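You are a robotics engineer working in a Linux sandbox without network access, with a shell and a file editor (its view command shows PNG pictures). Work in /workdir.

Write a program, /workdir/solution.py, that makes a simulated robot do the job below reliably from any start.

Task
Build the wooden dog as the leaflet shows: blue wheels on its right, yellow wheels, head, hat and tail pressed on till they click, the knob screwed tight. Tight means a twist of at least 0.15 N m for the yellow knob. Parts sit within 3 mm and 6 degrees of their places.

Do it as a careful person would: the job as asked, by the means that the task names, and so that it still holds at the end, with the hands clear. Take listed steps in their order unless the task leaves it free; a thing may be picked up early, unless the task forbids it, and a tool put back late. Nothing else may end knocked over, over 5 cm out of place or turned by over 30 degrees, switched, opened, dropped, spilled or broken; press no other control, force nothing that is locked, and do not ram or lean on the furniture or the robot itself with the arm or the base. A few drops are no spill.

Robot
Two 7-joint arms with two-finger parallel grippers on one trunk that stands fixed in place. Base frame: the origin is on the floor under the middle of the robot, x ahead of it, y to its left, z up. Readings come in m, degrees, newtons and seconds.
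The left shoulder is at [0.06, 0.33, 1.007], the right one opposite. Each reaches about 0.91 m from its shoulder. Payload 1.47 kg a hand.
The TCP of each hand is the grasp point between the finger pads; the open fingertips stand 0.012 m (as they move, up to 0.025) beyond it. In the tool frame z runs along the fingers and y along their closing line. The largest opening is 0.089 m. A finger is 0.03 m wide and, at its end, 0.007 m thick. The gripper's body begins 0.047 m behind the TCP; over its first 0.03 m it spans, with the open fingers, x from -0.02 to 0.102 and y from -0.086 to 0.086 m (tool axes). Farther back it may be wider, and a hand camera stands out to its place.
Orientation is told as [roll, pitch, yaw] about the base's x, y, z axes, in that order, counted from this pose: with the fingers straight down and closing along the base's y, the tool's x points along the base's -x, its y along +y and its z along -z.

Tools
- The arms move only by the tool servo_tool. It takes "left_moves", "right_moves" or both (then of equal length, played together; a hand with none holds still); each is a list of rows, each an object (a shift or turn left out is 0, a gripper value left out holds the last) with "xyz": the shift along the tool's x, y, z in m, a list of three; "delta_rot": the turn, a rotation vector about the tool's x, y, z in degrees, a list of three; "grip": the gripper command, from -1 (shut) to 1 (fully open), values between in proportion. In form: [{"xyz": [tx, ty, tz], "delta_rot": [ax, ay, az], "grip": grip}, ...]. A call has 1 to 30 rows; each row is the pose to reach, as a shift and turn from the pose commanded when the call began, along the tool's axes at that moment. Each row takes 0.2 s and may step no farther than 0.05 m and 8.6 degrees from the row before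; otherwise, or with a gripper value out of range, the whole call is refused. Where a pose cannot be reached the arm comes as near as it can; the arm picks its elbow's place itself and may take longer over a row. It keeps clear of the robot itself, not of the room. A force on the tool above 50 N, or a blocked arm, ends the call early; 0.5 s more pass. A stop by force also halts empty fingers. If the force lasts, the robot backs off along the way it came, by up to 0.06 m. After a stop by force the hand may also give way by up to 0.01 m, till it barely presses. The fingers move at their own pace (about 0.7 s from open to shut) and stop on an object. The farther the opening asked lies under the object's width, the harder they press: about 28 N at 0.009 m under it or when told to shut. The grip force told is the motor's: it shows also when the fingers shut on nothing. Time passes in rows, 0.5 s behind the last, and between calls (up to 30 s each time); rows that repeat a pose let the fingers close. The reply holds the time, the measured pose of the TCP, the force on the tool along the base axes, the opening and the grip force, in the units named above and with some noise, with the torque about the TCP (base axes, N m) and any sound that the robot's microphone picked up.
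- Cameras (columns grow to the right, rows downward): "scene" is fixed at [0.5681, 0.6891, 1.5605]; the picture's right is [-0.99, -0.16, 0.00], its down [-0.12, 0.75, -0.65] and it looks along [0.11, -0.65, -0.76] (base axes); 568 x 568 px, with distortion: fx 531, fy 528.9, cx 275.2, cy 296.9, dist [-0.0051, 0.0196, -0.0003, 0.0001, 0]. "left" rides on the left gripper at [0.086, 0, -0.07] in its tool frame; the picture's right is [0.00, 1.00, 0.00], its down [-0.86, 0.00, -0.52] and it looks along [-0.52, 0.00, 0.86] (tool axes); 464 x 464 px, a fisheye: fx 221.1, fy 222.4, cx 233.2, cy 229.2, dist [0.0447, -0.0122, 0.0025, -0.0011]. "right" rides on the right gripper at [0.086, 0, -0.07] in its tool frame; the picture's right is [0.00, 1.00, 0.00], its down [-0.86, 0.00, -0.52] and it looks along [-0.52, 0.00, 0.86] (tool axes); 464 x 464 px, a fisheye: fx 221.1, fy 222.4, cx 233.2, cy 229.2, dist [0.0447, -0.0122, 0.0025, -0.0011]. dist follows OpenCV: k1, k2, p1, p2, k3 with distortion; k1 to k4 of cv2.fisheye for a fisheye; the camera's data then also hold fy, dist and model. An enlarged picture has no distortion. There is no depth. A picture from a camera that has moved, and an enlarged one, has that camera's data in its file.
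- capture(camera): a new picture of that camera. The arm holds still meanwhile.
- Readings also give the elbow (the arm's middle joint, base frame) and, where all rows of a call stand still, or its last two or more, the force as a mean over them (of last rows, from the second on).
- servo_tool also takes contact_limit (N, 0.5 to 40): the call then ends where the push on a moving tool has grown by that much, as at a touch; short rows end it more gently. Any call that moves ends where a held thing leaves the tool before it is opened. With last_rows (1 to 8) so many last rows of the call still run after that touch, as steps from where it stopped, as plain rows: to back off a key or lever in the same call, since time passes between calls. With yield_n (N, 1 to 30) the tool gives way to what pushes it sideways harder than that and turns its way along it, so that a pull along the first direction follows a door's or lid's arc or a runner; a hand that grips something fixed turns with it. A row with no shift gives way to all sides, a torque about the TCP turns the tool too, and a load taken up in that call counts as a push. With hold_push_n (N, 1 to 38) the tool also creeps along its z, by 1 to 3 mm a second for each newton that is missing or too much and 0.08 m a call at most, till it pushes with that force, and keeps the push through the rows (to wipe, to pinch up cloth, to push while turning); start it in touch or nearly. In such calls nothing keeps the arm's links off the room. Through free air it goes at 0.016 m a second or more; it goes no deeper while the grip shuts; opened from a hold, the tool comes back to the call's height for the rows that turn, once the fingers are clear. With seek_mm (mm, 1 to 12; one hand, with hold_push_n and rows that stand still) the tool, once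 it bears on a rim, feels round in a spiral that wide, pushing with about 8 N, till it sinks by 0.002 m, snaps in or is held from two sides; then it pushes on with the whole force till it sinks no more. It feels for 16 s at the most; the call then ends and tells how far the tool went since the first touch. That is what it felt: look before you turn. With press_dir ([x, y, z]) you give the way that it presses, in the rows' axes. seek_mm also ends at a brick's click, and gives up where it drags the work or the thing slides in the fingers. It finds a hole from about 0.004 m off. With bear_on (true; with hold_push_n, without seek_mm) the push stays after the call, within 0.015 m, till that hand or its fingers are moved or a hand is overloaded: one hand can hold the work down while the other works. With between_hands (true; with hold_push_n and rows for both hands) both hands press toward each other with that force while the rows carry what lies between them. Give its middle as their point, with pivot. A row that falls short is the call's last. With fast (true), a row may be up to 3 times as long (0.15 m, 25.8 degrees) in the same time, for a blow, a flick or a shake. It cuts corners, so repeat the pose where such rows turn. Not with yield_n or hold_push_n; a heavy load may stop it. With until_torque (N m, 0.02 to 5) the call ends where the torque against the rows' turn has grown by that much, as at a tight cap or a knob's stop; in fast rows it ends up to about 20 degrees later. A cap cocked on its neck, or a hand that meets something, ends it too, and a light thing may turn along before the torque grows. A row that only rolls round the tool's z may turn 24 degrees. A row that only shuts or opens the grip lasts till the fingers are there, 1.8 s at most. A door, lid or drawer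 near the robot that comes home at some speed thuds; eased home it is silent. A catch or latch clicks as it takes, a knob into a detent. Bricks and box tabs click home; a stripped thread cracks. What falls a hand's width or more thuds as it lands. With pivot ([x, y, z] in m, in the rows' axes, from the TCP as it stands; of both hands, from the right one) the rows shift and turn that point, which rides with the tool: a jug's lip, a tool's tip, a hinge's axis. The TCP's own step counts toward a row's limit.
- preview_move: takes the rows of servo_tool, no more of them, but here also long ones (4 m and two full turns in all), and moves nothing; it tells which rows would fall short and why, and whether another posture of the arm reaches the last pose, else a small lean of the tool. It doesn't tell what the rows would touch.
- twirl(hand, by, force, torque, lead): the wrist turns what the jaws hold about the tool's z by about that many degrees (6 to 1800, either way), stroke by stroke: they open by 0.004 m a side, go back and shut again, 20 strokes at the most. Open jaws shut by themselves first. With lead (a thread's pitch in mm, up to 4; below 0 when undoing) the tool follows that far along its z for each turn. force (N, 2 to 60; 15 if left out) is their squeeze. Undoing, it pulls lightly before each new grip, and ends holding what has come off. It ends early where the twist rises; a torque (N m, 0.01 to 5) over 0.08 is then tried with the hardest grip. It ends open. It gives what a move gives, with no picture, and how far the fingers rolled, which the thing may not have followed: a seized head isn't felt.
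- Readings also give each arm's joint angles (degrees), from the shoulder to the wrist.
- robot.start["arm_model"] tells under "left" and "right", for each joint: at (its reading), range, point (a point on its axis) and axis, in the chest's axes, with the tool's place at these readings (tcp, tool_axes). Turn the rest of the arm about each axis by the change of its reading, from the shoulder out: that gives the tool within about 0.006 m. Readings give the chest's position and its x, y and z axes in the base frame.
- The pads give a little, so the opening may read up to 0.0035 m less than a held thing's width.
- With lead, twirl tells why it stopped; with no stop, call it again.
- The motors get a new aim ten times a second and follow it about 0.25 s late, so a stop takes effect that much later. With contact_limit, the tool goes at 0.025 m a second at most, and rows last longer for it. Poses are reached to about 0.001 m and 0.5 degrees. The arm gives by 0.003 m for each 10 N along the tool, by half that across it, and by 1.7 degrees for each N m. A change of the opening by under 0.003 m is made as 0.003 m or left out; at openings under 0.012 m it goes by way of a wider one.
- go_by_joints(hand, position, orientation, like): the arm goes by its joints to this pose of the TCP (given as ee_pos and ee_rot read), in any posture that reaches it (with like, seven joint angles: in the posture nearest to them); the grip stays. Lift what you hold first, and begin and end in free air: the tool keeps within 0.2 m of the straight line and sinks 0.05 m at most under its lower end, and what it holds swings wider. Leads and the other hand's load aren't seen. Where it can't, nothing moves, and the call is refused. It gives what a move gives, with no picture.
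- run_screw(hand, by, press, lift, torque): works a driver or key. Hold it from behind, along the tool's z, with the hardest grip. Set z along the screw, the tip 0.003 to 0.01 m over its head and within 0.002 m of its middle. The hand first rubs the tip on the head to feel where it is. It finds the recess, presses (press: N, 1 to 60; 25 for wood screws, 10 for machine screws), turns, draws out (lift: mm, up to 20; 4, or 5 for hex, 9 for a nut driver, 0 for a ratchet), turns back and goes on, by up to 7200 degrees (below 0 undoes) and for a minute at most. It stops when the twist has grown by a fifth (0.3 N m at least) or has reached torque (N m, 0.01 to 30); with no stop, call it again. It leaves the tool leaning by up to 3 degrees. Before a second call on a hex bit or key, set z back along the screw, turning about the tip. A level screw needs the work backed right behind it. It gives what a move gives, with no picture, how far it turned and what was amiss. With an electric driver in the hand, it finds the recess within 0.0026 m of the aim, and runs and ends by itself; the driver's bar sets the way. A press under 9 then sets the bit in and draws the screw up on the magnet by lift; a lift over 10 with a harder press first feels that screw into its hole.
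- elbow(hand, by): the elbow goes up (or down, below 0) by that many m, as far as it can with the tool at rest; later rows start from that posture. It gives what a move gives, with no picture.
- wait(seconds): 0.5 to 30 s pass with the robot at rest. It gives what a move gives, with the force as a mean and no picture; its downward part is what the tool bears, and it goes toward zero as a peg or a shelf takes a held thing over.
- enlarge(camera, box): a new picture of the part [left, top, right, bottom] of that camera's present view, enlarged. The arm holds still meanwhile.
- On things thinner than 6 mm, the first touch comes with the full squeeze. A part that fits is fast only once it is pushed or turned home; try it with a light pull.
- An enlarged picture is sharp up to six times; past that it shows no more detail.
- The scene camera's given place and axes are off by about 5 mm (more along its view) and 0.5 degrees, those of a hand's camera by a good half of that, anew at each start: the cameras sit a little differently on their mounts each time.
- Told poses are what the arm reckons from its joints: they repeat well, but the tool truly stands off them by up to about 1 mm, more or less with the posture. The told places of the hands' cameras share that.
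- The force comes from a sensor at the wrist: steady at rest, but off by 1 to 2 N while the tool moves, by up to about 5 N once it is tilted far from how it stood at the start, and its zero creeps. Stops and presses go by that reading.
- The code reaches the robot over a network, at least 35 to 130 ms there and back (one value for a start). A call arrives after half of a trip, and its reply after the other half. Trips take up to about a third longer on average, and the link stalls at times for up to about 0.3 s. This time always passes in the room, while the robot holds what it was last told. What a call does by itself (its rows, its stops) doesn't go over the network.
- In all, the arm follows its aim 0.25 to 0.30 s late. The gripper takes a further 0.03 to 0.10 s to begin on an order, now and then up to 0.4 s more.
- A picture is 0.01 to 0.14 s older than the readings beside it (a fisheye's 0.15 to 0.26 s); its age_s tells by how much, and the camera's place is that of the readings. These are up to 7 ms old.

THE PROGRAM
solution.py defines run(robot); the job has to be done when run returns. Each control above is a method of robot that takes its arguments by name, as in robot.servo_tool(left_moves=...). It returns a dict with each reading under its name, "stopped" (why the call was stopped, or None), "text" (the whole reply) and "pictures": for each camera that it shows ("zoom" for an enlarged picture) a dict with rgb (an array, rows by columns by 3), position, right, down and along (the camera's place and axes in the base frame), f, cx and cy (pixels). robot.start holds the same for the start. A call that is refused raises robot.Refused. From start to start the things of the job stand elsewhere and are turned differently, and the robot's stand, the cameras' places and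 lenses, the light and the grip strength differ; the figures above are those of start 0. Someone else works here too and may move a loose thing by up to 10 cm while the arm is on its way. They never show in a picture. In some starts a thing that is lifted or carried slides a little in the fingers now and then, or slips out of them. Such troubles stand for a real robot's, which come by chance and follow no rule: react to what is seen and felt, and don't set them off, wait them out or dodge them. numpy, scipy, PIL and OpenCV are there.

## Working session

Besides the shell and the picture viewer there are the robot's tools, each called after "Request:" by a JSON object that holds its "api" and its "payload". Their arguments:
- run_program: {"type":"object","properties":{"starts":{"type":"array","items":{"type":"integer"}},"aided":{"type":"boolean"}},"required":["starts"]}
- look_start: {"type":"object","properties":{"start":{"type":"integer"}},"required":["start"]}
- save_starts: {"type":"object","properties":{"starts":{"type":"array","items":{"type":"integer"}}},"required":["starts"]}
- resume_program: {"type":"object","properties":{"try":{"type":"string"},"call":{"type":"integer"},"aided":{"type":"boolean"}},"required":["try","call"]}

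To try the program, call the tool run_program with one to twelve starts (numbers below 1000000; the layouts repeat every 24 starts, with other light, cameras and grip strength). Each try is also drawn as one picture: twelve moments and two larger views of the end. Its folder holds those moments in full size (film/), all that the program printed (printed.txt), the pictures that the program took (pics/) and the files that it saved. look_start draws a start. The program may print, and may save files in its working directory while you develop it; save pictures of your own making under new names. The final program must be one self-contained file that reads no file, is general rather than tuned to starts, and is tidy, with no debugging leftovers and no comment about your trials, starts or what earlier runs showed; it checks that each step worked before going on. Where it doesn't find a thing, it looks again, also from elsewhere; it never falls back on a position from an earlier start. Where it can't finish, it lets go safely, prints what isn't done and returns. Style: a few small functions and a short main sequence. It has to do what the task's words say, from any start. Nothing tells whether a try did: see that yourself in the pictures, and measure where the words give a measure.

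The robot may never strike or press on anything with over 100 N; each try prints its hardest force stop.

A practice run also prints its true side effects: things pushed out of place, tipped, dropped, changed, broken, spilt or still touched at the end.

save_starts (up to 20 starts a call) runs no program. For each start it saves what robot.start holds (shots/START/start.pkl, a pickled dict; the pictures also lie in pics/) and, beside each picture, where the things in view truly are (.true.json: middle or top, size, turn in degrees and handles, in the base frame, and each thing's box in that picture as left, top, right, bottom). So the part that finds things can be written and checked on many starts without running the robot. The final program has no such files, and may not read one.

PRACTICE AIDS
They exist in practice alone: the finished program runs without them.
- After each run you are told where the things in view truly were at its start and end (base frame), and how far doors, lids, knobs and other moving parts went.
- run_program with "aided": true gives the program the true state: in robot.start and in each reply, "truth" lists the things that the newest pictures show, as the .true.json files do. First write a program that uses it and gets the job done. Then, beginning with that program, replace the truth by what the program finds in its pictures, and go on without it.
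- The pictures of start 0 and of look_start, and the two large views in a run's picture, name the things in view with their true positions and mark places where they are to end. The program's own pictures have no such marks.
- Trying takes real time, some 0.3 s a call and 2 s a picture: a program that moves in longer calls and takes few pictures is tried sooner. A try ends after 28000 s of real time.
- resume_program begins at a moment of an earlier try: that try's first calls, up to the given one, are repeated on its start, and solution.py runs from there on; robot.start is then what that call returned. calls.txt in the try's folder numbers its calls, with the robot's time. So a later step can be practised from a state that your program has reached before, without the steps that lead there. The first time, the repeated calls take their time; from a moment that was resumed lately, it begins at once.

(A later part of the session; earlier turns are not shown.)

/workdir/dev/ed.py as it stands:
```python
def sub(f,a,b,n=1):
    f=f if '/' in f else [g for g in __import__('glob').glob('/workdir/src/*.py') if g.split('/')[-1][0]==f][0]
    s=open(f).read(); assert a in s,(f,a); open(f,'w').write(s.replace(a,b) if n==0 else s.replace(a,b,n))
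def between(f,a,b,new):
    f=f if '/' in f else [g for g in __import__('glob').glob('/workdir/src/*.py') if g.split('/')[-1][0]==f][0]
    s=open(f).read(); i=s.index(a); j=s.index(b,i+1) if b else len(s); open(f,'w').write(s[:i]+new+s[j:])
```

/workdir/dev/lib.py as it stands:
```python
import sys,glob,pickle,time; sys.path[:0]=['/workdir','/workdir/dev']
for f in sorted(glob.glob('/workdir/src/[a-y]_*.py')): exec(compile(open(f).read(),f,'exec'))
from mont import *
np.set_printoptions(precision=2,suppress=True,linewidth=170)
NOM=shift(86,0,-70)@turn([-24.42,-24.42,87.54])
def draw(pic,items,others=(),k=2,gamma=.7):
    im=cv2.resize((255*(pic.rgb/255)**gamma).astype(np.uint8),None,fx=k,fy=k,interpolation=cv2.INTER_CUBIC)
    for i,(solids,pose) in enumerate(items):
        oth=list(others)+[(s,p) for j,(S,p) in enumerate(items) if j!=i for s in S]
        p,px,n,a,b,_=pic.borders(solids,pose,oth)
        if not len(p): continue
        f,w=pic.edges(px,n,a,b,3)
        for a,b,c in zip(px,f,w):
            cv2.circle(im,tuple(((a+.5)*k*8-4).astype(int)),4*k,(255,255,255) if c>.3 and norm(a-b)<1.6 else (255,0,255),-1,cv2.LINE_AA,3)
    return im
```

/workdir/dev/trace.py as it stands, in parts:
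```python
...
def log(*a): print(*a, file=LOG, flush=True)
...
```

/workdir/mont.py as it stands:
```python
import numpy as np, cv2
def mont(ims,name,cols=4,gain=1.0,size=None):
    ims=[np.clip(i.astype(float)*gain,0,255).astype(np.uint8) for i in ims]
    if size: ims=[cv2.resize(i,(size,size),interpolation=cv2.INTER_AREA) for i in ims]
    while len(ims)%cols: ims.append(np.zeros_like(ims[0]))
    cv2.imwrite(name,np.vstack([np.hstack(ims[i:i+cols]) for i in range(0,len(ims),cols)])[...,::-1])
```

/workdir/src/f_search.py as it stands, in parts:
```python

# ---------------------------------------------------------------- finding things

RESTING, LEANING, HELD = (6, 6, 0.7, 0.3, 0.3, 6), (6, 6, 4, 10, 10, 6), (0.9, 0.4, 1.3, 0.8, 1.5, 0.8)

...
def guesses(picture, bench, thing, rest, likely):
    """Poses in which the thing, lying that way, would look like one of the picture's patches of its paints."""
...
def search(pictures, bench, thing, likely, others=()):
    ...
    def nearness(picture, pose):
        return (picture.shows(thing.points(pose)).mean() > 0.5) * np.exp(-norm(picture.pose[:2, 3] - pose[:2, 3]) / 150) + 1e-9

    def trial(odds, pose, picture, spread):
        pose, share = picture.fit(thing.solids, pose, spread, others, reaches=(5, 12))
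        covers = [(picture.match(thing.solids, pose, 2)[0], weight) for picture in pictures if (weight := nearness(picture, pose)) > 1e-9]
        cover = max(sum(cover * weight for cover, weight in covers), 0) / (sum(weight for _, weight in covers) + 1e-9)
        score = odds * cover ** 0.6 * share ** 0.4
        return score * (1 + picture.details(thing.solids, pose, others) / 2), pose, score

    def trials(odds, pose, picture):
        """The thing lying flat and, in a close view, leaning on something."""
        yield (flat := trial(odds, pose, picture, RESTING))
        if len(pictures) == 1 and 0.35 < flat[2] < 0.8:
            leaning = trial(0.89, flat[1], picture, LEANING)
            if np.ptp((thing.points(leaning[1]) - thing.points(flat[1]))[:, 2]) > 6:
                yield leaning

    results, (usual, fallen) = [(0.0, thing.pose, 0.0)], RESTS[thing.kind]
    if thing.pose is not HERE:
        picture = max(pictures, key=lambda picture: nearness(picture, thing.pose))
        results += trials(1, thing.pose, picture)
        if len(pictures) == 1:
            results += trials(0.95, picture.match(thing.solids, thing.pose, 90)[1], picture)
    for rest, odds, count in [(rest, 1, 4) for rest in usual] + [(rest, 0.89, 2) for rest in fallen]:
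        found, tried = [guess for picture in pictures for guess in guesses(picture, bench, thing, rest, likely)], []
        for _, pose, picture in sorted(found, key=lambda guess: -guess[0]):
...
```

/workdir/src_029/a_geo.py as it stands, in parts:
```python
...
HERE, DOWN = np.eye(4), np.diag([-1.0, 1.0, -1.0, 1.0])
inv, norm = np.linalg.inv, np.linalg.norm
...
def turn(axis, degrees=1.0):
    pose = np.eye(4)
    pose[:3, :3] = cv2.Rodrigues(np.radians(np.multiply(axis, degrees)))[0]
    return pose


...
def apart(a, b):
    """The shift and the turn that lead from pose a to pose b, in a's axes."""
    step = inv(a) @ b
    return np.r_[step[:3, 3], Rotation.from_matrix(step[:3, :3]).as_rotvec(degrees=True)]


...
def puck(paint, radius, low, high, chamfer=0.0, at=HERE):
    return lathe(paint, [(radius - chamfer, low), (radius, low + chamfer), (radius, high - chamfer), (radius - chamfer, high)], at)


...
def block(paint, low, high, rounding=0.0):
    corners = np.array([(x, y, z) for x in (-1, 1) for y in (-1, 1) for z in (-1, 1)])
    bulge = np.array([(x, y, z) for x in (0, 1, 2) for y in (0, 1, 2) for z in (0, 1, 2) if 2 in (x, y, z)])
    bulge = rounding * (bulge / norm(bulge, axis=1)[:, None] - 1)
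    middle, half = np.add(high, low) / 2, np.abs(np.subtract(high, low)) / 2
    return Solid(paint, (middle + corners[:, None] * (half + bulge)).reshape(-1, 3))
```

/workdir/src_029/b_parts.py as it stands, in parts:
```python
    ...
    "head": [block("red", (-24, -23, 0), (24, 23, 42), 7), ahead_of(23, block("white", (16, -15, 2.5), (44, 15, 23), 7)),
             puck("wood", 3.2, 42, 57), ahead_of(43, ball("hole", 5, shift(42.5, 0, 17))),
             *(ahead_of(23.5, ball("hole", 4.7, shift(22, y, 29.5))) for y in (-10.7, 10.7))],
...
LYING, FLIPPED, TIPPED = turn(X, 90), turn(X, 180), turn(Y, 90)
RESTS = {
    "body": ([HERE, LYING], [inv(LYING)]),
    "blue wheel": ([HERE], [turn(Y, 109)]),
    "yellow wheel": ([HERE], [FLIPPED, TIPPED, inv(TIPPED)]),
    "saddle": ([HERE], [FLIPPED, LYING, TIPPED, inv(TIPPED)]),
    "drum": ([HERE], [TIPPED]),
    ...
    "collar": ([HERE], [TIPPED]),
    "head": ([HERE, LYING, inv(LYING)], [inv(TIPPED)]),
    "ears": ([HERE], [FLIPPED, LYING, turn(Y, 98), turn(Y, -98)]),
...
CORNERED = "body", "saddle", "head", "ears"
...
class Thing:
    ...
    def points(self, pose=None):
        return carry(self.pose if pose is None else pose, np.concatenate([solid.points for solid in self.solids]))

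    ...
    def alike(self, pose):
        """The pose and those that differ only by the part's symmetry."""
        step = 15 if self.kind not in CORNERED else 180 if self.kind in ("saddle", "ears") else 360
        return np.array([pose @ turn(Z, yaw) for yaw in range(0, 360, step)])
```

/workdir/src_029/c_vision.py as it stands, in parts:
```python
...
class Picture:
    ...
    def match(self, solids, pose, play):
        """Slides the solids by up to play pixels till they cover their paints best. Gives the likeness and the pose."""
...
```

View /workdir/pics/a.png

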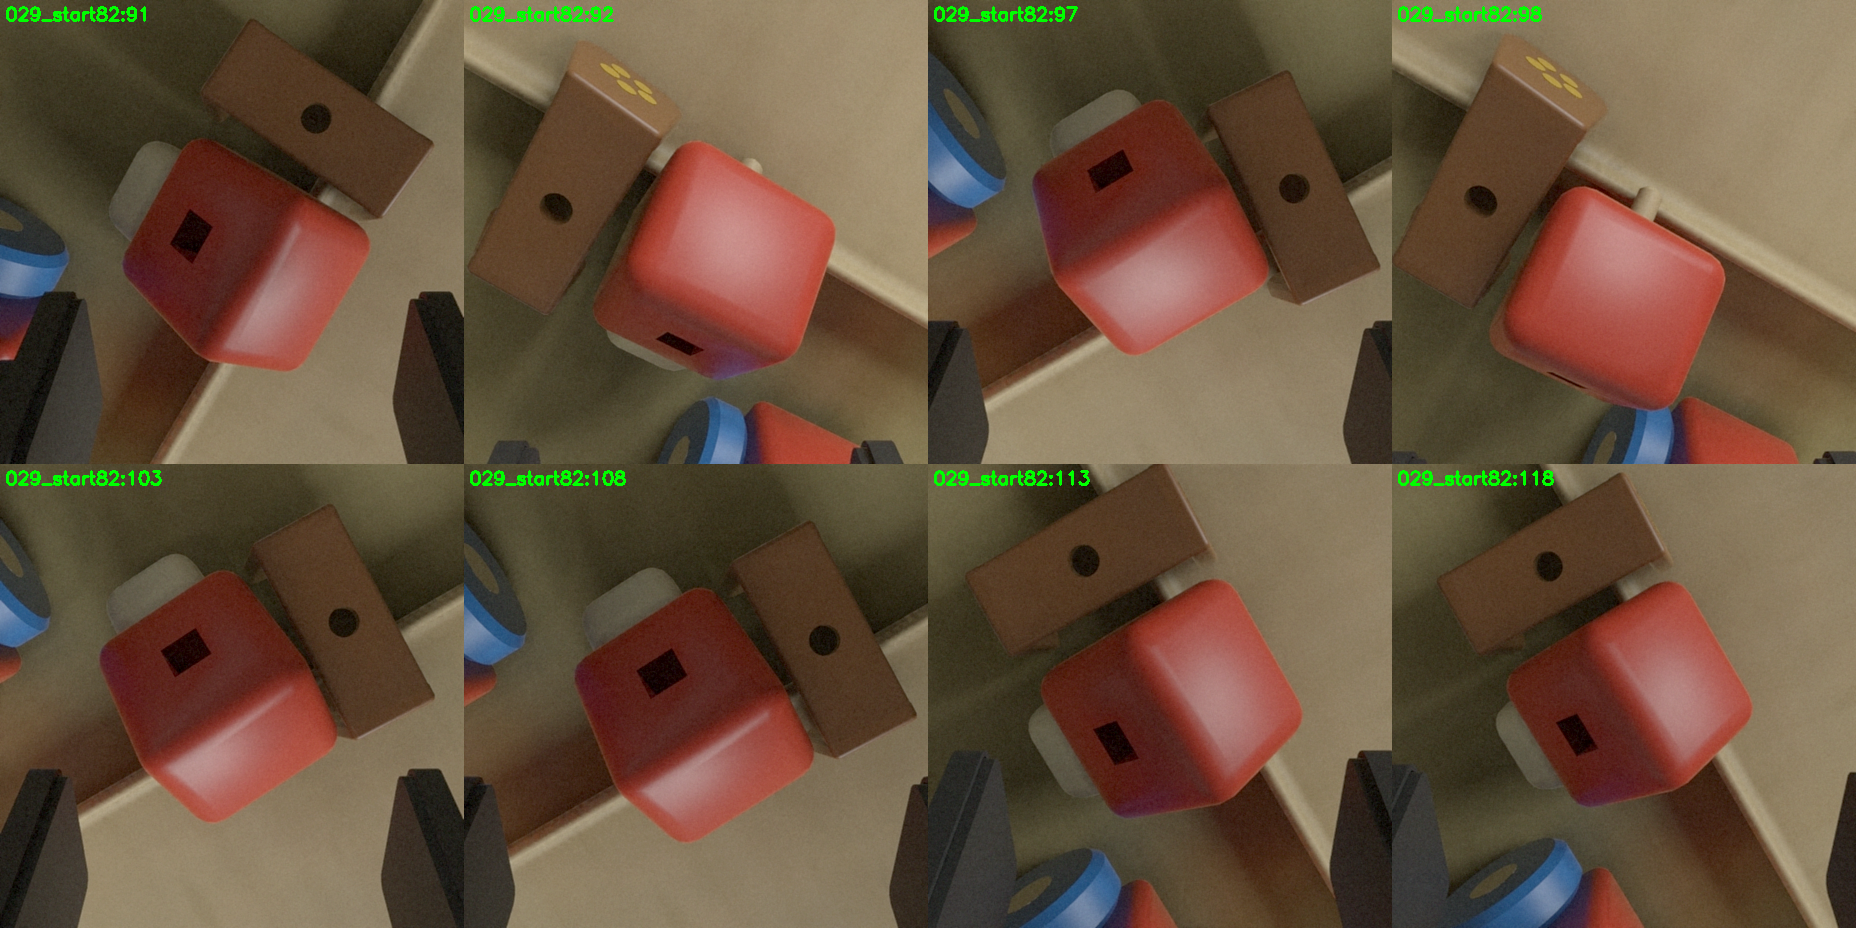

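```bash
cd /workdir && cat dev/show.py dev/resrch.py dev/trials.py; python - <<'E'
import glob,re,collections,numpy as np
S=collections.defaultdict(list)
for f in glob.glob('/workdir/runs/02[789]_*/log.txt'):
    L=open(f).read().split('\n'); 
    vs=collections.Counter(m.group(1) for l in L if (m:=re.match(r'\s+v(\d+) search',l)))
    for l in L:
        m=re.match(r'\s+v(\d+) search ([a-z ]+) (\d\.\d\d)',l)
        if m and vs[m.group(1)]==1: S[m.group(2)].append((float(m.group(3)),f.split('/')[-2]+':'+m.group(1)))
for k,v in S.items():
    a=np.array([x for x,_ in v]); print(k,len(a),np.percentile(a,[5,25,50]).round(2),[x for x in sorted(v) if x[0]<.7 and 'start82' not in x[1]])
E
```

```text
"""show.py RUNDIR n n n ... : overlays of the fits in saved views"""
exec(open('/workdir/dev/lib.py').read())
def load(run,i):
    v=pickle.load(open(f'{run}/v{int(i):03d}.pkl','rb')); p=Picture(v['data'],v['pose'])
    for f in v['fits']:
        f['solids']=[Solid(a,b) for a,b,c in f['solids']]; f['others']=[(Solid(a,b),c) for a,b,c in f['others']]
    return p,v['fits']
if __name__=='__main__' and len(sys.argv)>2:
    run=glob.glob('/workdir/runs/'+sys.argv[1])[0]; ims=[]
    for i in sys.argv[2:]:
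        p,F=load(run,i); im=(255*(p.rgb/255)**.7).astype(np.uint8).copy()
        for f in F:
            pts,px,n,a,b,_=p.borders(f['solids'],f['pose'],f['others'])
            if not len(px): continue
            g,w=p.edges(px,n,a,b,3)
            for a,b,c in zip(px,g,w): cv2.circle(im,tuple((a*8).astype(int)),5,(255,255,255) if c>.3 and norm(a-b)<1.6 else (255,0,255),-1,cv2.LINE_AA,3)
        cv2.putText(im,i,(5,20),0,.7,(0,255,0),2); ims.append(im)
    mont(ims,'/workdir/pics/a.png',min(4,len(ims)))
"""resrch.py PART NPARTS KINDS RUNS.. : runs the close searches again, tells which come out otherwise"""
exec(open('/workdir/dev/show.py').read().split("if __name__")[0])
import re,os
cv2.setNumThreads(1); os.makedirs('/workdir/dev/res',exist_ok=True)
part,n=int(sys.argv[1]),int(sys.argv[2]); kinds=sys.argv[3].replace('_',' ').split(','); N=0; t0=time.time(); TOP=float(os.environ.get('TOP',1))
for run in sorted(sum([glob.glob('/workdir/runs/'+a) for a in sys.argv[4:]],[]))[part::n]:
    if not os.path.exists(run+'/s01.pkl'): continue
    bench=Bench([np.array(t) for t in pickle.load(open(run+'/s01.pkl','rb'))['trays']])
    L=re.findall(r'v(\d+) search (.*?) (\d\.\d\d) \[(.*?)\] up \[(.*?)\]',open(run+'/log.txt').read()); ids=[l[0] for l in L]
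    for v,kind,score,at,up in L:
        if ids.count(v)>1 or (kind not in kinds and kinds!=['all']) or float(score)>TOP or float(score)<0.05: continue
        p,F=load(run,v)
        if not F or len(F[0]['others'])==0: continue
        th=Thing(kind,F[0]['start'])
        if kind=='body' and len(F[0]['solids'])>len(th.solids): th.solids=F[0]['solids']; th.paints={s.paint for s in th.solids}&{'red','blue','yellow','green','white','gold','brown'}
        mid=th.middle(); N+=1
        pose,s=search([p],bench,th,lambda place:norm(place-mid)<(140 if kind=='body' else 55),F[0]['others']); d=p.details(th.solids,pose,F[0]['others'])
        at,up=np.array(at.split(),float),np.array(up.split(),float)
        changed=norm(pose[:3,3]-at)>3 or (pose[2,:3]@up<.99 if kind in CORNERED else abs(np.arccos(np.clip(pose[2,2],-1,1))-np.arccos(up[2]))>.15)
        if changed or d<(.55 if kind in('head','body') else .25):
            print(run[-11:],v,kind,'CHANGED' if changed else '       ',score,at,up,'-> %.2f d%.2f'%(s,d),pose[:3,3].round(),pose[2,:3].round(2)+0,flush=True)
            im=draw(p,[(th.solids,pose)],F[0]['others'],k=1); cv2.putText(im,run[-11:]+':'+v,(5,20),0,.7,(0,255,0),2); cv2.imwrite(f'/workdir/dev/res/{run.split("/")[-1]}_{v}.png',im[...,::-1])
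print(N,'searches, %.1f s each'%((time.time()-t0)/max(N,1)))
exec(open('/workdir/dev/show.py').read().split("if __name__")[0])
for a in sys.argv[1:]:
    run,i=a.split(':')
    p,F=load('/workdir/runs/'+run,i)
    for f in F:
        print(run,i,f['pose'][:3,3],f['pose'][2,:3],'share %.2f'%f['share'],'cover %.2f'%p.match(f['solids'],f['pose'],2)[0], len(p.borders(f['solids'],f['pose'],f['others'])[0]))
blue wheel 125 [0.   0.91 0.93] [(0.0, '027_start52:6'), (0.0, '028_start65:8'), (0.0, '028_start65:9'), (0.0, '028_start69:6'), (0.0, '028_start69:7'), (0.0, '029_start76:11'), (0.0, '029_start76:12'), (0.0, '029_start77:6'), (0.0, '029_start77:7'), (0.0, '029_start78:9'), (0.3, '029_start78:8')]
body 305 [0.69 0.75 0.85] [(0.18, '028_start64:44'), (0.2, '027_start55:31'), (0.21, '027_start50:67'), (0.59, '029_start79:36'), (0.6, '027_start57:49'), (0.63, '028_start68:31'), (0.63, '028_start70:31'), (0.64, '027_start59:38'), (0.64, '028_start62:49'), (0.64, '029_start81:53'), (0.66, '027_start48:35'), (0.67, '027_start59:56'), (0.68, '027_start50:68'), (0.68, '027_start51:61'), (0.68, '027_start56:31'), (0.69, '027_start50:69'), (0.69, '027_start55:63'), (0.69, '029_start73:36')]
yellow wheel 95 [0.87 0.9  0.94] []
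saddle 53 [0.88 0.89 0.93] []
drum 40 [0.68 0.71 0.76] [(0.66, '028_start70:39'), (0.66, '028_start71:39'), (0.68, '028_start65:47'), (0.68, '028_start67:41'), (0.68, '029_start78:58'), (0.69, '027_start49:39'), (0.69, '027_start55:49')]
knob 44 [0.79 0.8  0.81] []
collar 88 [0.89 0.92 0.94] []
head 99 [0.5  0.8  0.84] [(0.0, '027_start51:89'), (0.0, '027_start51:90')]
ears 54 [0.66 0.75 0.8 ] [(0.0, '028_start63:66'), (0.0, '028_start63:67'), (0.58, '027_start52:90')]
hat 36 [0.68 0.78 0.81] [(0.41, '027_start57:134'), (0.64, '027_start52:113'), (0.69, '027_start52:108')]
tail 91 [0.65 0.75 0.81] [(0.37, '029_start81:128'), (0.59, '029_start78:111'), (0.61, '029_start75:86'), (0.62, '027_start56:107'), (0.65, '028_start61:77'), (0.65, '028_start71:83'), (0.65, '029_start79:121'), (0.66, '029_start76:118'), (0.67, '027_start54:132'), (0.67, '027_start54:133'), (0.67, '028_start60:86'), (0.67, '028_start66:81'), (0.68, '028_start65:85'), (0.68, '029_start73:100'), (0.69, '027_start50:126')]
```

```bash
cd /workdir && cat dev/lib.py | head -30; cp -r src src_029b; cat > /tmp/e1.py <<'E'
exec(open('/workdir/dev/ed.py').read())
sub('b','''puck("wood", 3.2, 42, 57), ahead''','''puck("wood", 3.2, 42, 57), block("hole", (-5.2, -5.2, -0.1), (5.2, 5.2, 0.1)), ahead''')
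between('f','''    results, (usual, fallen) =''','\n\n# ------','''    def likeliest(rests, count):
        """The guesses that cover their patches best, no two alike."""
        found, tried = [guess for rest in rests for picture in pictures for guess in guesses(picture, bench, thing, rest, likely)], []
        for _, pose, picture in sorted(found, key=lambda guess: -guess[0]):
            if len(tried) < count and all(np.abs(apart(pose, other)).max() > 30 for other in tried):
                tried.append(pose)
                yield pose, picture

    results, (usual, fallen) = [(0.0, thing.pose, 0.0)], RESTS[thing.kind]
    if thing.pose is not HERE:
        picture = max(pictures, key=lambda picture: nearness(picture, thing.pose))
        results += trials(1, thing.pose, picture)
        if len(pictures) == 1:
            results += trials(0.95, picture.match(thing.solids, thing.pose, 90)[1], picture)
    for rest, odds, count in [(rest, 1, 4) for rest in usual] + [(rest, 0.89, 2) for rest in fallen]:
        results += chain(*(trials(odds, *guess) for guess in likeliest([rest], count)))
    if len(pictures) == 1 and max(result[2] for result in results) < 0.65:
        askew = [turn(Y, lean) @ turn(Z, yaw) for lean in (40, 90, 140) for yaw in range(0, 360, 45 if thing.kind in CORNERED else 360)]
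        results += [trial(0.85, *guess, LEANING) for guess in likeliest(askew, 16)]
    return max(results, key=lambda result: result[0])[1:]
''')
E
python /tmp/e1.py; python dev/resrch.py 0 1 head '029_start82'; python - <<'E'
exec(open('/workdir/dev/lib.py').read())
for kind,com in (('head',(3.3,0,20)),('saddle',(0,0,13.5)),('ears',(0,0,22)),('body',(0.5,0,25.5))):
    P=Thing(kind).points()-com
    from scipy.optimize import minimize
    out=[]
    for s in np.random.default_rng(0).normal(size=(300,3)):
        n=s/norm(s)
        for it in range(400):
            h=P@n; k=np.exp((h-h.max())*8); p=(k@P)/k.sum(); g=p-(p@n)*n; n=n-g*0.02/ (1+it/20)/max(norm(g),1); n/=norm(n)
        for o in out:
            if o[0]@n>0.99: o[1]+=1; break
        else: out.append([n,1,(P@n).max()])
    print(kind)
    for n,c,h in sorted(out,key=lambda o:-o[1]): print('   up',-n.round(2)+0,c/3,round(h,1),'tilt',np.degrees(np.arccos(-n[2])).round())
E
```

```text
import sys,glob,pickle,time; sys.path[:0]=['/workdir','/workdir/dev']
for f in sorted(glob.glob('/workdir/src/[a-y]_*.py')): exec(compile(open(f).read(),f,'exec'))
from mont import *
np.set_printoptions(precision=2,suppress=True,linewidth=170)
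NOM=shift(86,0,-70)@turn([-24.42,-24.42,87.54])
def draw(pic,items,others=(),k=2,gamma=.7):
    im=cv2.resize((255*(pic.rgb/255)**gamma).astype(np.uint8),None,fx=k,fy=k,interpolation=cv2.INTER_CUBIC)
    for i,(solids,pose) in enumerate(items):
        oth=list(others)+[(s,p) for j,(S,p) in enumerate(items) if j!=i for s in S]
        p,px,n,a,b,_=pic.borders(solids,pose,oth)
        if not len(p): continue
        f,w=pic.edges(px,n,a,b,3)
        for a,b,c in zip(px,f,w):
            cv2.circle(im,tuple(((a+.5)*k*8-4).astype(int)),4*k,(255,255,255) if c>.3 and norm(a-b)<1.6 else (255,0,255),-1,cv2.LINE_AA,3)
    return im
029_start82 91 head CHANGED 0.43 [665.56 -80.83 708.69] [-0.18  0.04  0.98] -> 0.43 d0.46 [665. -79. 705.] [-0.14  0.05  0.99]
029_start82 92 head         0.50 [644.19 -79.01 729.43] [-0.  1. -0.] -> 0.50 d0.33 [644. -79. 729.] [0. 1. 0.]
029_start82 97 head         0.37 [670.73 -72.32 705.41] [0. 0. 1.] -> 0.37 d0.48 [671. -72. 705.] [0. 0. 1.]
029_start82 98 head         0.52 [665.68 -83.63 728.65] [-0.  1. -0.] -> 0.52 d0.28 [666. -84. 729.] [0. 1. 0.]
029_start82 103 head         0.47 [669.82 -82.27 712.09] [-0.28  0.07  0.96] -> 0.47 d0.50 [670. -82. 712.] [-0.28  0.08  0.96]
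029_start82 108 head         0.54 [668.95 -81.5  711.97] [-0.29  0.07  0.96] -> 0.54 d0.51 [669. -81. 712.] [-0.29  0.07  0.96]
029_start82 113 head         0.51 [666.95 -85.98 721.77] [-0.38  0.03  0.93] -> 0.51 d0.37 [667. -86. 722.] [-0.38  0.03  0.93]
029_start82 118 head         0.59 [667.35 -86.14 721.73] [-0.38  0.03  0.93] -> 0.59 d0.33 [667. -86. 722.] [-0.38  0.03  0.93]
029_start82 123 head         0.59 [667.67 -86.59 722.12] [-0.38  0.02  0.93] -> 0.59 d0.33 [668. -87. 722.] [-0.38  0.02  0.93]
029_start82 128 head         0.58 [667.4  -86.29 722.07] [-0.37  0.02  0.93] -> 0.58 d0.37 [667. -86. 722.] [-0.37  0.02  0.93]
029_start82 133 head         0.59 [667.66 -86.51 721.98] [-0.37  0.02  0.93] -> 0.59 d0.40 [668. -87. 722.] [-0.37  0.02  0.93]
13 searches, 7.2 s each
head
   up [-0.01  0.    1.  ] 21.0 20.2 tilt 1.0
   up [ 0. -1.  0.] 19.333333333333332 23.0 tilt 90.0
   up [0. 1. 0.] 17.333333333333332 23.0 tilt 90.0
   up [1. 0. 0.] 14.0 27.3 tilt 90.0
   up [-0.65  0.05 -0.76] 11.666666666666666 28.1 tilt 139.0
   up [ 0.68  0.   -0.73] 4.666666666666667 31.8 tilt 137.0
   up [ 0.   -0.71 -0.7 ] 4.666666666666667 28.9 tilt 135.0
   up [ 0.    0.71 -0.7 ] 4.333333333333333 28.9 tilt 135.0
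   up [-0.41 -0.91 -0.05] 0.6666666666666666 28.0 tilt 93.0
   up [ 0.   -0.54  0.84] 0.6666666666666666 26.6 tilt 33.0
   up [-0.23 -0.97  0.  ] 0.3333333333333333 25.5 tilt 90.0
   up [ 0.   -0.97 -0.23] 0.3333333333333333 25.9 tilt 104.0
   up [0.29 0.   0.96] 0.3333333333333333 25.2 tilt 17.0
   up [-0.16  0.    0.99] 0.3333333333333333 22.8 tilt 9.0
   up [-0.17  0.99  0.  ] 0.3333333333333333 25.0 tilt 90.0
saddle
   up [ 0.  0. -1.] 30.666666666666668 7.6 tilt 180.0
   up [-0.01  0.    1.  ] 23.666666666666668 13.6 tilt 0.0
   up [1. 0. 0.] 8.333333333333334 25.0 tilt 90.0
   up [ 0. -1.  0.] 8.333333333333334 29.0 tilt 90.0
   up [-1.  0.  0.] 8.333333333333334 25.0 tilt 90.0
   up [0. 1. 0.] 5.0 29.0 tilt 90.0
   up [ 0.6  0.  -0.8] 1.3333333333333333 20.5 tilt 143.0
   up [-0.39  0.   -0.92] 1.3333333333333333 16.3 tilt 157.0
   up [ 0.    0.17 -0.99] 1.3333333333333333 12.0 tilt 170.0
   up [0.66 0.   0.75] 1.0 26.0 tilt 41.0
   up [ 0.19  0.   -0.98] 1.0 11.8 tilt 169.0
   up [0.   0.18 0.98] 1.0 18.2 tilt 10.0
   up [ 0.34  0.   -0.94] 1.0 15.1 tilt 160.0
   up [ 0.   -0.27 -0.96] 1.0 14.7 tilt 164.0
   up [0.43 0.   0.9 ] 1.0 22.5 tilt 26.0
   up [0.15 0.   0.99] 1.0 16.9 tilt 9.0
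   up [ 0.    0.56 -0.83] 0.6666666666666666 21.7 tilt 146.0
   up [ 0.   -0.56  0.83] 0.6666666666666666 26.7 tilt 34.0
   up [-0.61  0.    0.8 ] 0.3333333333333333 25.3 tilt 37.0
   up [-0.88  0.   -0.48] 0.3333333333333333 25.0 tilt 118.0
   up [ 0.83  0.   -0.56] 0.3333333333333333 24.4 tilt 124.0
   up [ 0.   -0.64 -0.77] 0.3333333333333333 23.7 tilt 140.0
   up [-0.21  0.    0.98] 0.3333333333333333 18.1 tilt 12.0
   up [ 0.   -0.7   0.71] 0.3333333333333333 29.4 tilt 45.0
   up [ 0.    0.93 -0.38] 0.3333333333333333 29.2 tilt 112.0
   up [-0.62  0.   -0.78] 0.3333333333333333 20.8 tilt 142.0
   up [0.   0.41 0.91] 0.3333333333333333 23.7 tilt 24.0
   up [ 0.    0.4  -0.92] 0.3333333333333333 17.9 tilt 157.0
ears
   up [ 0.99  0.   -0.14] 23.0 13.3 tilt 98.0
   up [ 0.  0. -1.] 16.666666666666668 13.1 tilt 180.0
   up [-0.99  0.   -0.14] 16.333333333333332 13.4 tilt 98.0
   up [0. 0. 1.] 12.0 22.0 tilt 0.0
   up [ 0. -1.  0.] 8.666666666666666 29.2 tilt 90.0
   up [0. 1. 0.] 6.333333333333333 29.2 tilt 90.0
   up [0.91 0.   0.41] 3.0 20.6 tilt 66.0
   up [-0.23  0.   -0.97] 1.6666666666666667 15.1 tilt 167.0
   up [-0.99  0.    0.16] 1.6666666666666667 17.5 tilt 81.0
   up [ 0.35  0.   -0.94] 1.3333333333333333 16.0 tilt 160.0
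   up [ 0.94  0.   -0.33] 1.3333333333333333 15.0 tilt 109.0
   up [-0.7   0.   -0.72] 1.0 17.1 tilt 136.0
   up [ 0.8   0.   -0.59] 1.0 16.7 tilt 126.0
   up [1.   0.   0.03] 1.0 15.5 tilt 88.0
   up [-0.94  0.    0.34] 1.0 19.9 tilt 70.0
   up [-0.89  0.   -0.45] 0.6666666666666666 16.0 tilt 117.0
   up [ 0.    0.39 -0.92] 0.6666666666666666 23.0 tilt 157.0
   up [0.98 0.   0.21] 0.6666666666666666 18.3 tilt 78.0
   up [-1.  0.  0.] 0.3333333333333333 15.1 tilt 90.0
   up [ 0.   -0.32 -0.95] 0.3333333333333333 21.3 tilt 162.0
   up [-0.81  0.    0.59] 0.3333333333333333 22.1 tilt 54.0
   up [-0.93 -0.36 -0.13] 0.3333333333333333 22.8 tilt 98.0
   up [ 0.95 -0.28 -0.14] 0.3333333333333333 20.9 tilt 98.0
   up [ 0.89  0.   -0.46] 0.3333333333333333 16.0 tilt 117.0
body
   up [ 0.   -1.   -0.02] 16.0 24.4 tilt 91.0
   up [0. 0. 1.] 13.0 25.6 tilt 0.0
   up [ 0.    1.   -0.02] 11.666666666666666 24.4 tilt 91.0
   up [ 0.    0.93 -0.38] 10.0 30.0 tilt 112.0
   up [-0.01 -0.91 -0.42] 6.666666666666667 31.6 tilt 115.0
   up [ 0.    0.98 -0.18] 6.0 27.2 tilt 100.0
   up [ 0.   -0.97 -0.22] 5.333333333333333 27.8 tilt 103.0
   up [ 0.   -0.9   0.43] 4.0 31.0 tilt 65.0
   up [0.   0.4  0.92] 2.6666666666666665 31.4 tilt 24.0
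   up [0.   0.98 0.21] 2.3333333333333335 27.8 tilt 78.0
   up [1. 0. 0.] 2.3333333333333335 90.5 tilt 90.0
   up [ 0.   -0.76  0.65] 2.0 32.8 tilt 50.0
   up [ 0.09  0.85 -0.52] 1.6666666666666667 38.9 tilt 121.0
   up [0.   0.92 0.39] 1.6666666666666667 30.5 tilt 67.0
   up [ 0.1  -0.84 -0.54] 1.3333333333333333 39.9 tilt 122.0
   up [0.  0.8 0.6] 1.3333333333333333 32.5 tilt 53.0
   up [-0.26  0.   -0.97] 1.3333333333333333 63.0 tilt 165.0
   up [ 0.42  0.   -0.91] 1.0 65.5 tilt 155.0
   up [-0.32  0.    0.95] 1.0 51.7 tilt 19.0
   up [ 0.   -0.62  0.79] 1.0 32.9 tilt 38.0
   up [ 0.   -0.98  0.21] 1.0 27.8 tilt 78.0
   up [ 0.   -0.39  0.92] 1.0 31.4 tilt 23.0
   up [0.   0.58 0.81] 1.0 32.7 tilt 36.0
   up [-1.  0.  0.] 0.6666666666666666 89.5 tilt 90.0
   up [0.   0.21 0.98] 0.6666666666666666 29.0 tilt 12.0
   up [-0.17 -0.71 -0.69] 0.6666666666666666 47.1 tilt 133.0
   up [0.26 0.   0.97] 0.3333333333333333 47.1 tilt 15.0
   up [-0.09  0.83 -0.55] 0.3333333333333333 39.1 tilt 123.0
   up [-0.36 -0.93  0.  ] 0.3333333333333333 53.4 tilt 90.0
   up [ 0.   -0.15  0.99] 0.3333333333333333 28.2 tilt 9.0
   up [-0.24  0.24 -0.94] 0.3333333333333333 61.8 tilt 160.0
   up [ 0.41  0.22 -0.88] 0.3333333333333333 64.2 tilt 152.0
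   up [ 0.32 -0.52 -0.79] 0.3333333333333333 57.7 tilt 142.0
   up [0.24 0.97 0.  ] 0.3333333333333333 43.5 tilt 90.0Traceback (most recent call last):
  File "/tmp/e1.py", line 3, in <module>
    between('f','''    results, (usual, fallen) =''','\n\n# ------','''    def likeliest(rests, count):
    ~~~~~~~^^^^^^^^^^^^^^^^^^^^^^^^^^^^^^^^^^^^^^^^^^^^^^^^^^^^^^^^^^^^^^^^^^^^^^^^^^^^^^^^^^^^^^^^^^^^
            """The guesses that cover their patches best, no two alike."""
            ^^^^^^^^^^^^^^^^^^^^^^^^^^^^^^^^^^^^^^^^^^^^^^^^^^^^^^^^^^^^^^
    ...<17 lines>...
        return max(results, key=lambda result: result[0])[1:]
        ^^^^^^^^^^^^^^^^^^^^^^^^^^^^^^^^^^^^^^^^^^^^^^^^^^^^^
    ''')
    ^^^^
  File "<string>", line 6, in between
ValueError: substring not found
```

```bash
cd /workdir && cat > /tmp/e1.py <<'E'
exec(open('/workdir/dev/ed.py').read())
sub('b','''"head": ([HERE, LYING, inv(LYING)], [inv(TIPPED)]),''','''"head": ([HERE, LYING, inv(LYING)], [inv(TIPPED), turn(Y, 35), turn(Y, 139), turn(Y, -137), turn(X, 135), turn(X, -135)]),''')
E
python /tmp/e1.py; grep -n "socket\|5.2" src/b_parts.py; python dev/resrch.py 0 1 head '029_start82'; cat dev/dry2.py; cat dev/dry.py
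```

```text
29:             puck("wood", 3.2, 42, 57), block("hole", (-5.2, -5.2, -0.1), (5.2, 5.2, 0.1)), ahead_of(43, ball("hole", 5, shift(42.5, 0, 17))),
029_start82 91 head CHANGED 0.43 [665.56 -80.83 708.69] [-0.18  0.04  0.98] -> 0.63 d0.63 [667. -95. 725.] [-0.72 -0.01  0.7 ]
029_start82 92 head CHANGED 0.50 [644.19 -79.01 729.43] [-0.  1. -0.] -> 0.65 d0.41 [666. -94. 726.] [-0.71  0.    0.7 ]
029_start82 97 head CHANGED 0.37 [670.73 -72.32 705.41] [0. 0. 1.] -> 0.63 d0.78 [669. -49. 756.] [-0.81  0.01 -0.59]
029_start82 98 head CHANGED 0.52 [665.68 -83.63 728.65] [-0.  1. -0.] -> 0.71 d0.56 [669. -48. 756.] [-0.81 -0.01 -0.59]
029_start82 103 head CHANGED 0.47 [669.82 -82.27 712.09] [-0.28  0.07  0.96] -> 0.68 d0.80 [671. -62. 755.] [-0.71 -0.04 -0.7 ]
029_start82 108 head CHANGED 0.54 [668.95 -81.5  711.97] [-0.29  0.07  0.96] -> 0.66 d0.67 [671. -92. 726.] [-0.72  0.02  0.7 ]
029_start82 113 head CHANGED 0.51 [666.95 -85.98 721.77] [-0.38  0.03  0.93] -> 0.58 d0.76 [667. -63. 752.] [-0.66  0.01 -0.75]
029_start82 118 head CHANGED 0.59 [667.35 -86.14 721.73] [-0.38  0.03  0.93] -> 0.59 d0.75 [667. -63. 752.] [-0.66  0.01 -0.75]
029_start82 123 head CHANGED 0.59 [667.67 -86.59 722.12] [-0.38  0.02  0.93] -> 0.59 d0.76 [668. -63. 752.] [-0.66  0.01 -0.75]
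029_start82 128 head CHANGED 0.58 [667.4  -86.29 722.07] [-0.37  0.02  0.93] -> 0.59 d0.77 [667. -63. 752.] [-0.66  0.01 -0.75]
029_start82 133 head CHANGED 0.59 [667.66 -86.51 721.98] [-0.37  0.02  0.93] -> 0.65 d0.78 [668. -62. 754.] [-0.72  0.01 -0.69]
13 searches, 14.2 s each
"""dry2.py LAYOUT : every kind x rest, fallen at random places: how fetch goes"""
src=open('/workdir/dev/dry.py').read().split("del STEPS[0]")[0]
exec(src)
Arm.descend=nop; Arm.rise=nop
def touch(self,tops,thing): LINE.append('DRAG'); return self.arms[0]
Workshop.touch=touch
class R: pass
import os
s=int(sys.argv[1]); rng=np.random.default_rng(s); kinds=[k.replace('_',' ') for k in sys.argv[2:]] or [k for k in RESTS if k!='body']
for kind in kinds:
  for ri,rest in enumerate(sum(RESTS[kind],[])):
    for wall in (0,1):
        if ri==0 and not wall: continue
        r=R(); r.start=pickle.load(open(f'/workdir/shots/{s}/start.pkl','rb')); shop=Workshop(r); t=time.time(); LINE.clear()
        T,L=pickle.load(open(f'/workdir/dev/lay{s}.pkl','rb')); shop.bench=B=Bench(T); B.things=[Thing(*a) for a in L]
        shop.dog=[t for t in B.things if t.kind=='body'][0]
        order=['blue wheel','yellow wheel',*SEATS]
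        B.things=[t for t in B.things if t.kind=='body' or order.index(t.kind)>=order.index(kind)]; shop.loose=[t for t in B.things if t.kind!='body']
        th=[t for t in shop.loose if t.kind==kind][0]; room=B.room([th]); walls=B.room(B.things); c=shift(*-th.solids[0].points.mean(0))
        for _ in range(20000):
            p=B.settle(th,shift(*th.middle()[:2]+rng.normal(0,50,2))@turn(Z,rng.uniform(0,360))@rest@c); P=th.points(p); m=covered(P) if room[cells(P)].min()>0.5 else None
            if m is not None and room[m].min()>0.5 and B.ground[m].min()==TRAY_FLOOR and (walls[m].min()<2.5 if wall else room[m].min()>10): break
        th.pose=p
        if kind in SEATS: goal=shop.dog.pose@shift(z=12)@SEATS[kind][0]
        else: goal=shift(600,450,780 if kind=='yellow wheel' else 790)
        try: shop.fetch(th,th.alike(goal))
        except Failed as e: LINE.append(f'!!! {e}')
        print(kind,ri,'wall' if wall else 'open',p[:2,3].round(),' '.join(l.split(':')[-1] for l in LINE),'%.0fs'%(time.time()-t),flush=True)
"""dry run of the planning on true layouts"""
exec(open('/workdir/dev/d14.py').read().rsplit("if __name__",1)[0])
LINE=[]
def log(*a): pass
_plan=Workshop.plan; _tr=transfers
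def transfers(*a,**k):
    global LAST
    LAST=_tr(*a,**k); return LAST
def plan(self,thing,stages,costs=0,pinch=None):
    p=_plan(self,thing,stages,costs,pinch)
    if p and not (pinch and np.ndim(costs)):
        g=[i for i in range(len(LAST[0])) if (LAST[0][i]==p[1]).all()][0]; k=0 if stages[-1].ndim==2 else [i for i in range(len(stages[-1])) if (stages[-1][i]==p[3][-1]).all()][0]
        tl=[round(np.degrees(np.arccos(min(1,-(c@p[1])[2,2])))) for c in (p[3][0],p[3][-1])]
        LINE.append(f"{(pinch or thing.pinch()).replace("lying ","_")[:4]}:{p[0].side[0].upper()}{LAST[2][self.arms.index(p[0]),k,g]:.1f}"+(f"/{tl[0]},{tl[1]}" if max(tl)>16 else '')+(f"@{p[3][-1][0,3]:.0f},{p[3][-1][1,3]:.0f}" if thing is self.dog and not pinch else ''))
    return p
def pick(self,thing,arm,grip,width,course): arm.held,arm.hold=thing,grip; return arm,course[-1]
def set_down(self,arm,goal): arm.held.pose=self.bench.settle(arm.held,goal); arm.held=None
def sink(self,arm,goal,*a): arm.held.pose=goal; return True
def release(self,arm,t): arm.held=None
nop=lambda *a,**k:None
for k,v in dict(plan=plan,pick=pick,set_down=set_down,sink=sink,release=release,inspect=nop,reach=nop,locate=nop,measure_hold=nop,shows=lambda *a,**k:True).items(): setattr(Workshop,k,v)
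Arm.follow=nop; Arm.push=lambda s,*a:setattr(s,"clicked",True); Arm.go=nop; Arm.grip=nop
def brace(shop):
    p=bracing_plan(shop)
    if not p: raise Failed('no brace')
    LINE.append('brace:%s/%.0f,%s,b%.0f,nose%.0f'%(p[0].side[0].upper(),np.degrees(np.arccos(-p[1][2,2])),'up' if p[1][2,0]>0 else 'dn',np.degrees(np.arctan2(-p[1][1,2],-p[1][0,2])),np.degrees(np.arctan2(shop.dog.pose[1,0],shop.dog.pose[0,0]))))
del STEPS[0]
STEPS[7]=('brace',brace)
Arm.descend=lambda *a,**k:True; Arm.rise=nop
_dr=Workshop.drag
def drag(s,t): LINE.append('DRAG'); _dr(s,t)
Workshop.drag=drag
class R:
    def twirl(self,**k): return self.start
for s in map(int,sys.argv[1:]):
    r=R(); r.start=pickle.load(open(f'/workdir/shots/{s}/start.pkl','rb')); shop=Workshop(r); t=time.time(); LINE.clear()
    T,L=pickle.load(open(f'/workdir/dev/lay{s}.pkl','rb')); shop.bench=Bench(T); shop.bench.things=[Thing(*a) for a in L]
    shop.dog=[t for t in shop.bench.things if t.kind=='body'][0]; shop.loose=[t for t in shop.bench.things if t.kind!='body']
    for name,step in STEPS:
        for a in shop.arms: a.clicked=False
        try: step(shop)
        except Failed as e: LINE.append(f'!!!{name}: {e}'); break
    print(s,' '.join(LINE[-int(__import__('os').environ.get('N',99)):]),'%.0fs'%(time.time()-t),flush=True)
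```

```bash
cd /workdir && python - <<'E'
exec(open('/workdir/dev/lib.py').read())
mont([cv2.imread(f'/workdir/dev/res/029_start82_{v}.png')[...,::-1] for v in (91,92,97,98,103,108,113,133)],'/workdir/pics/a.png',4)
E
```

```text
(no output)
```

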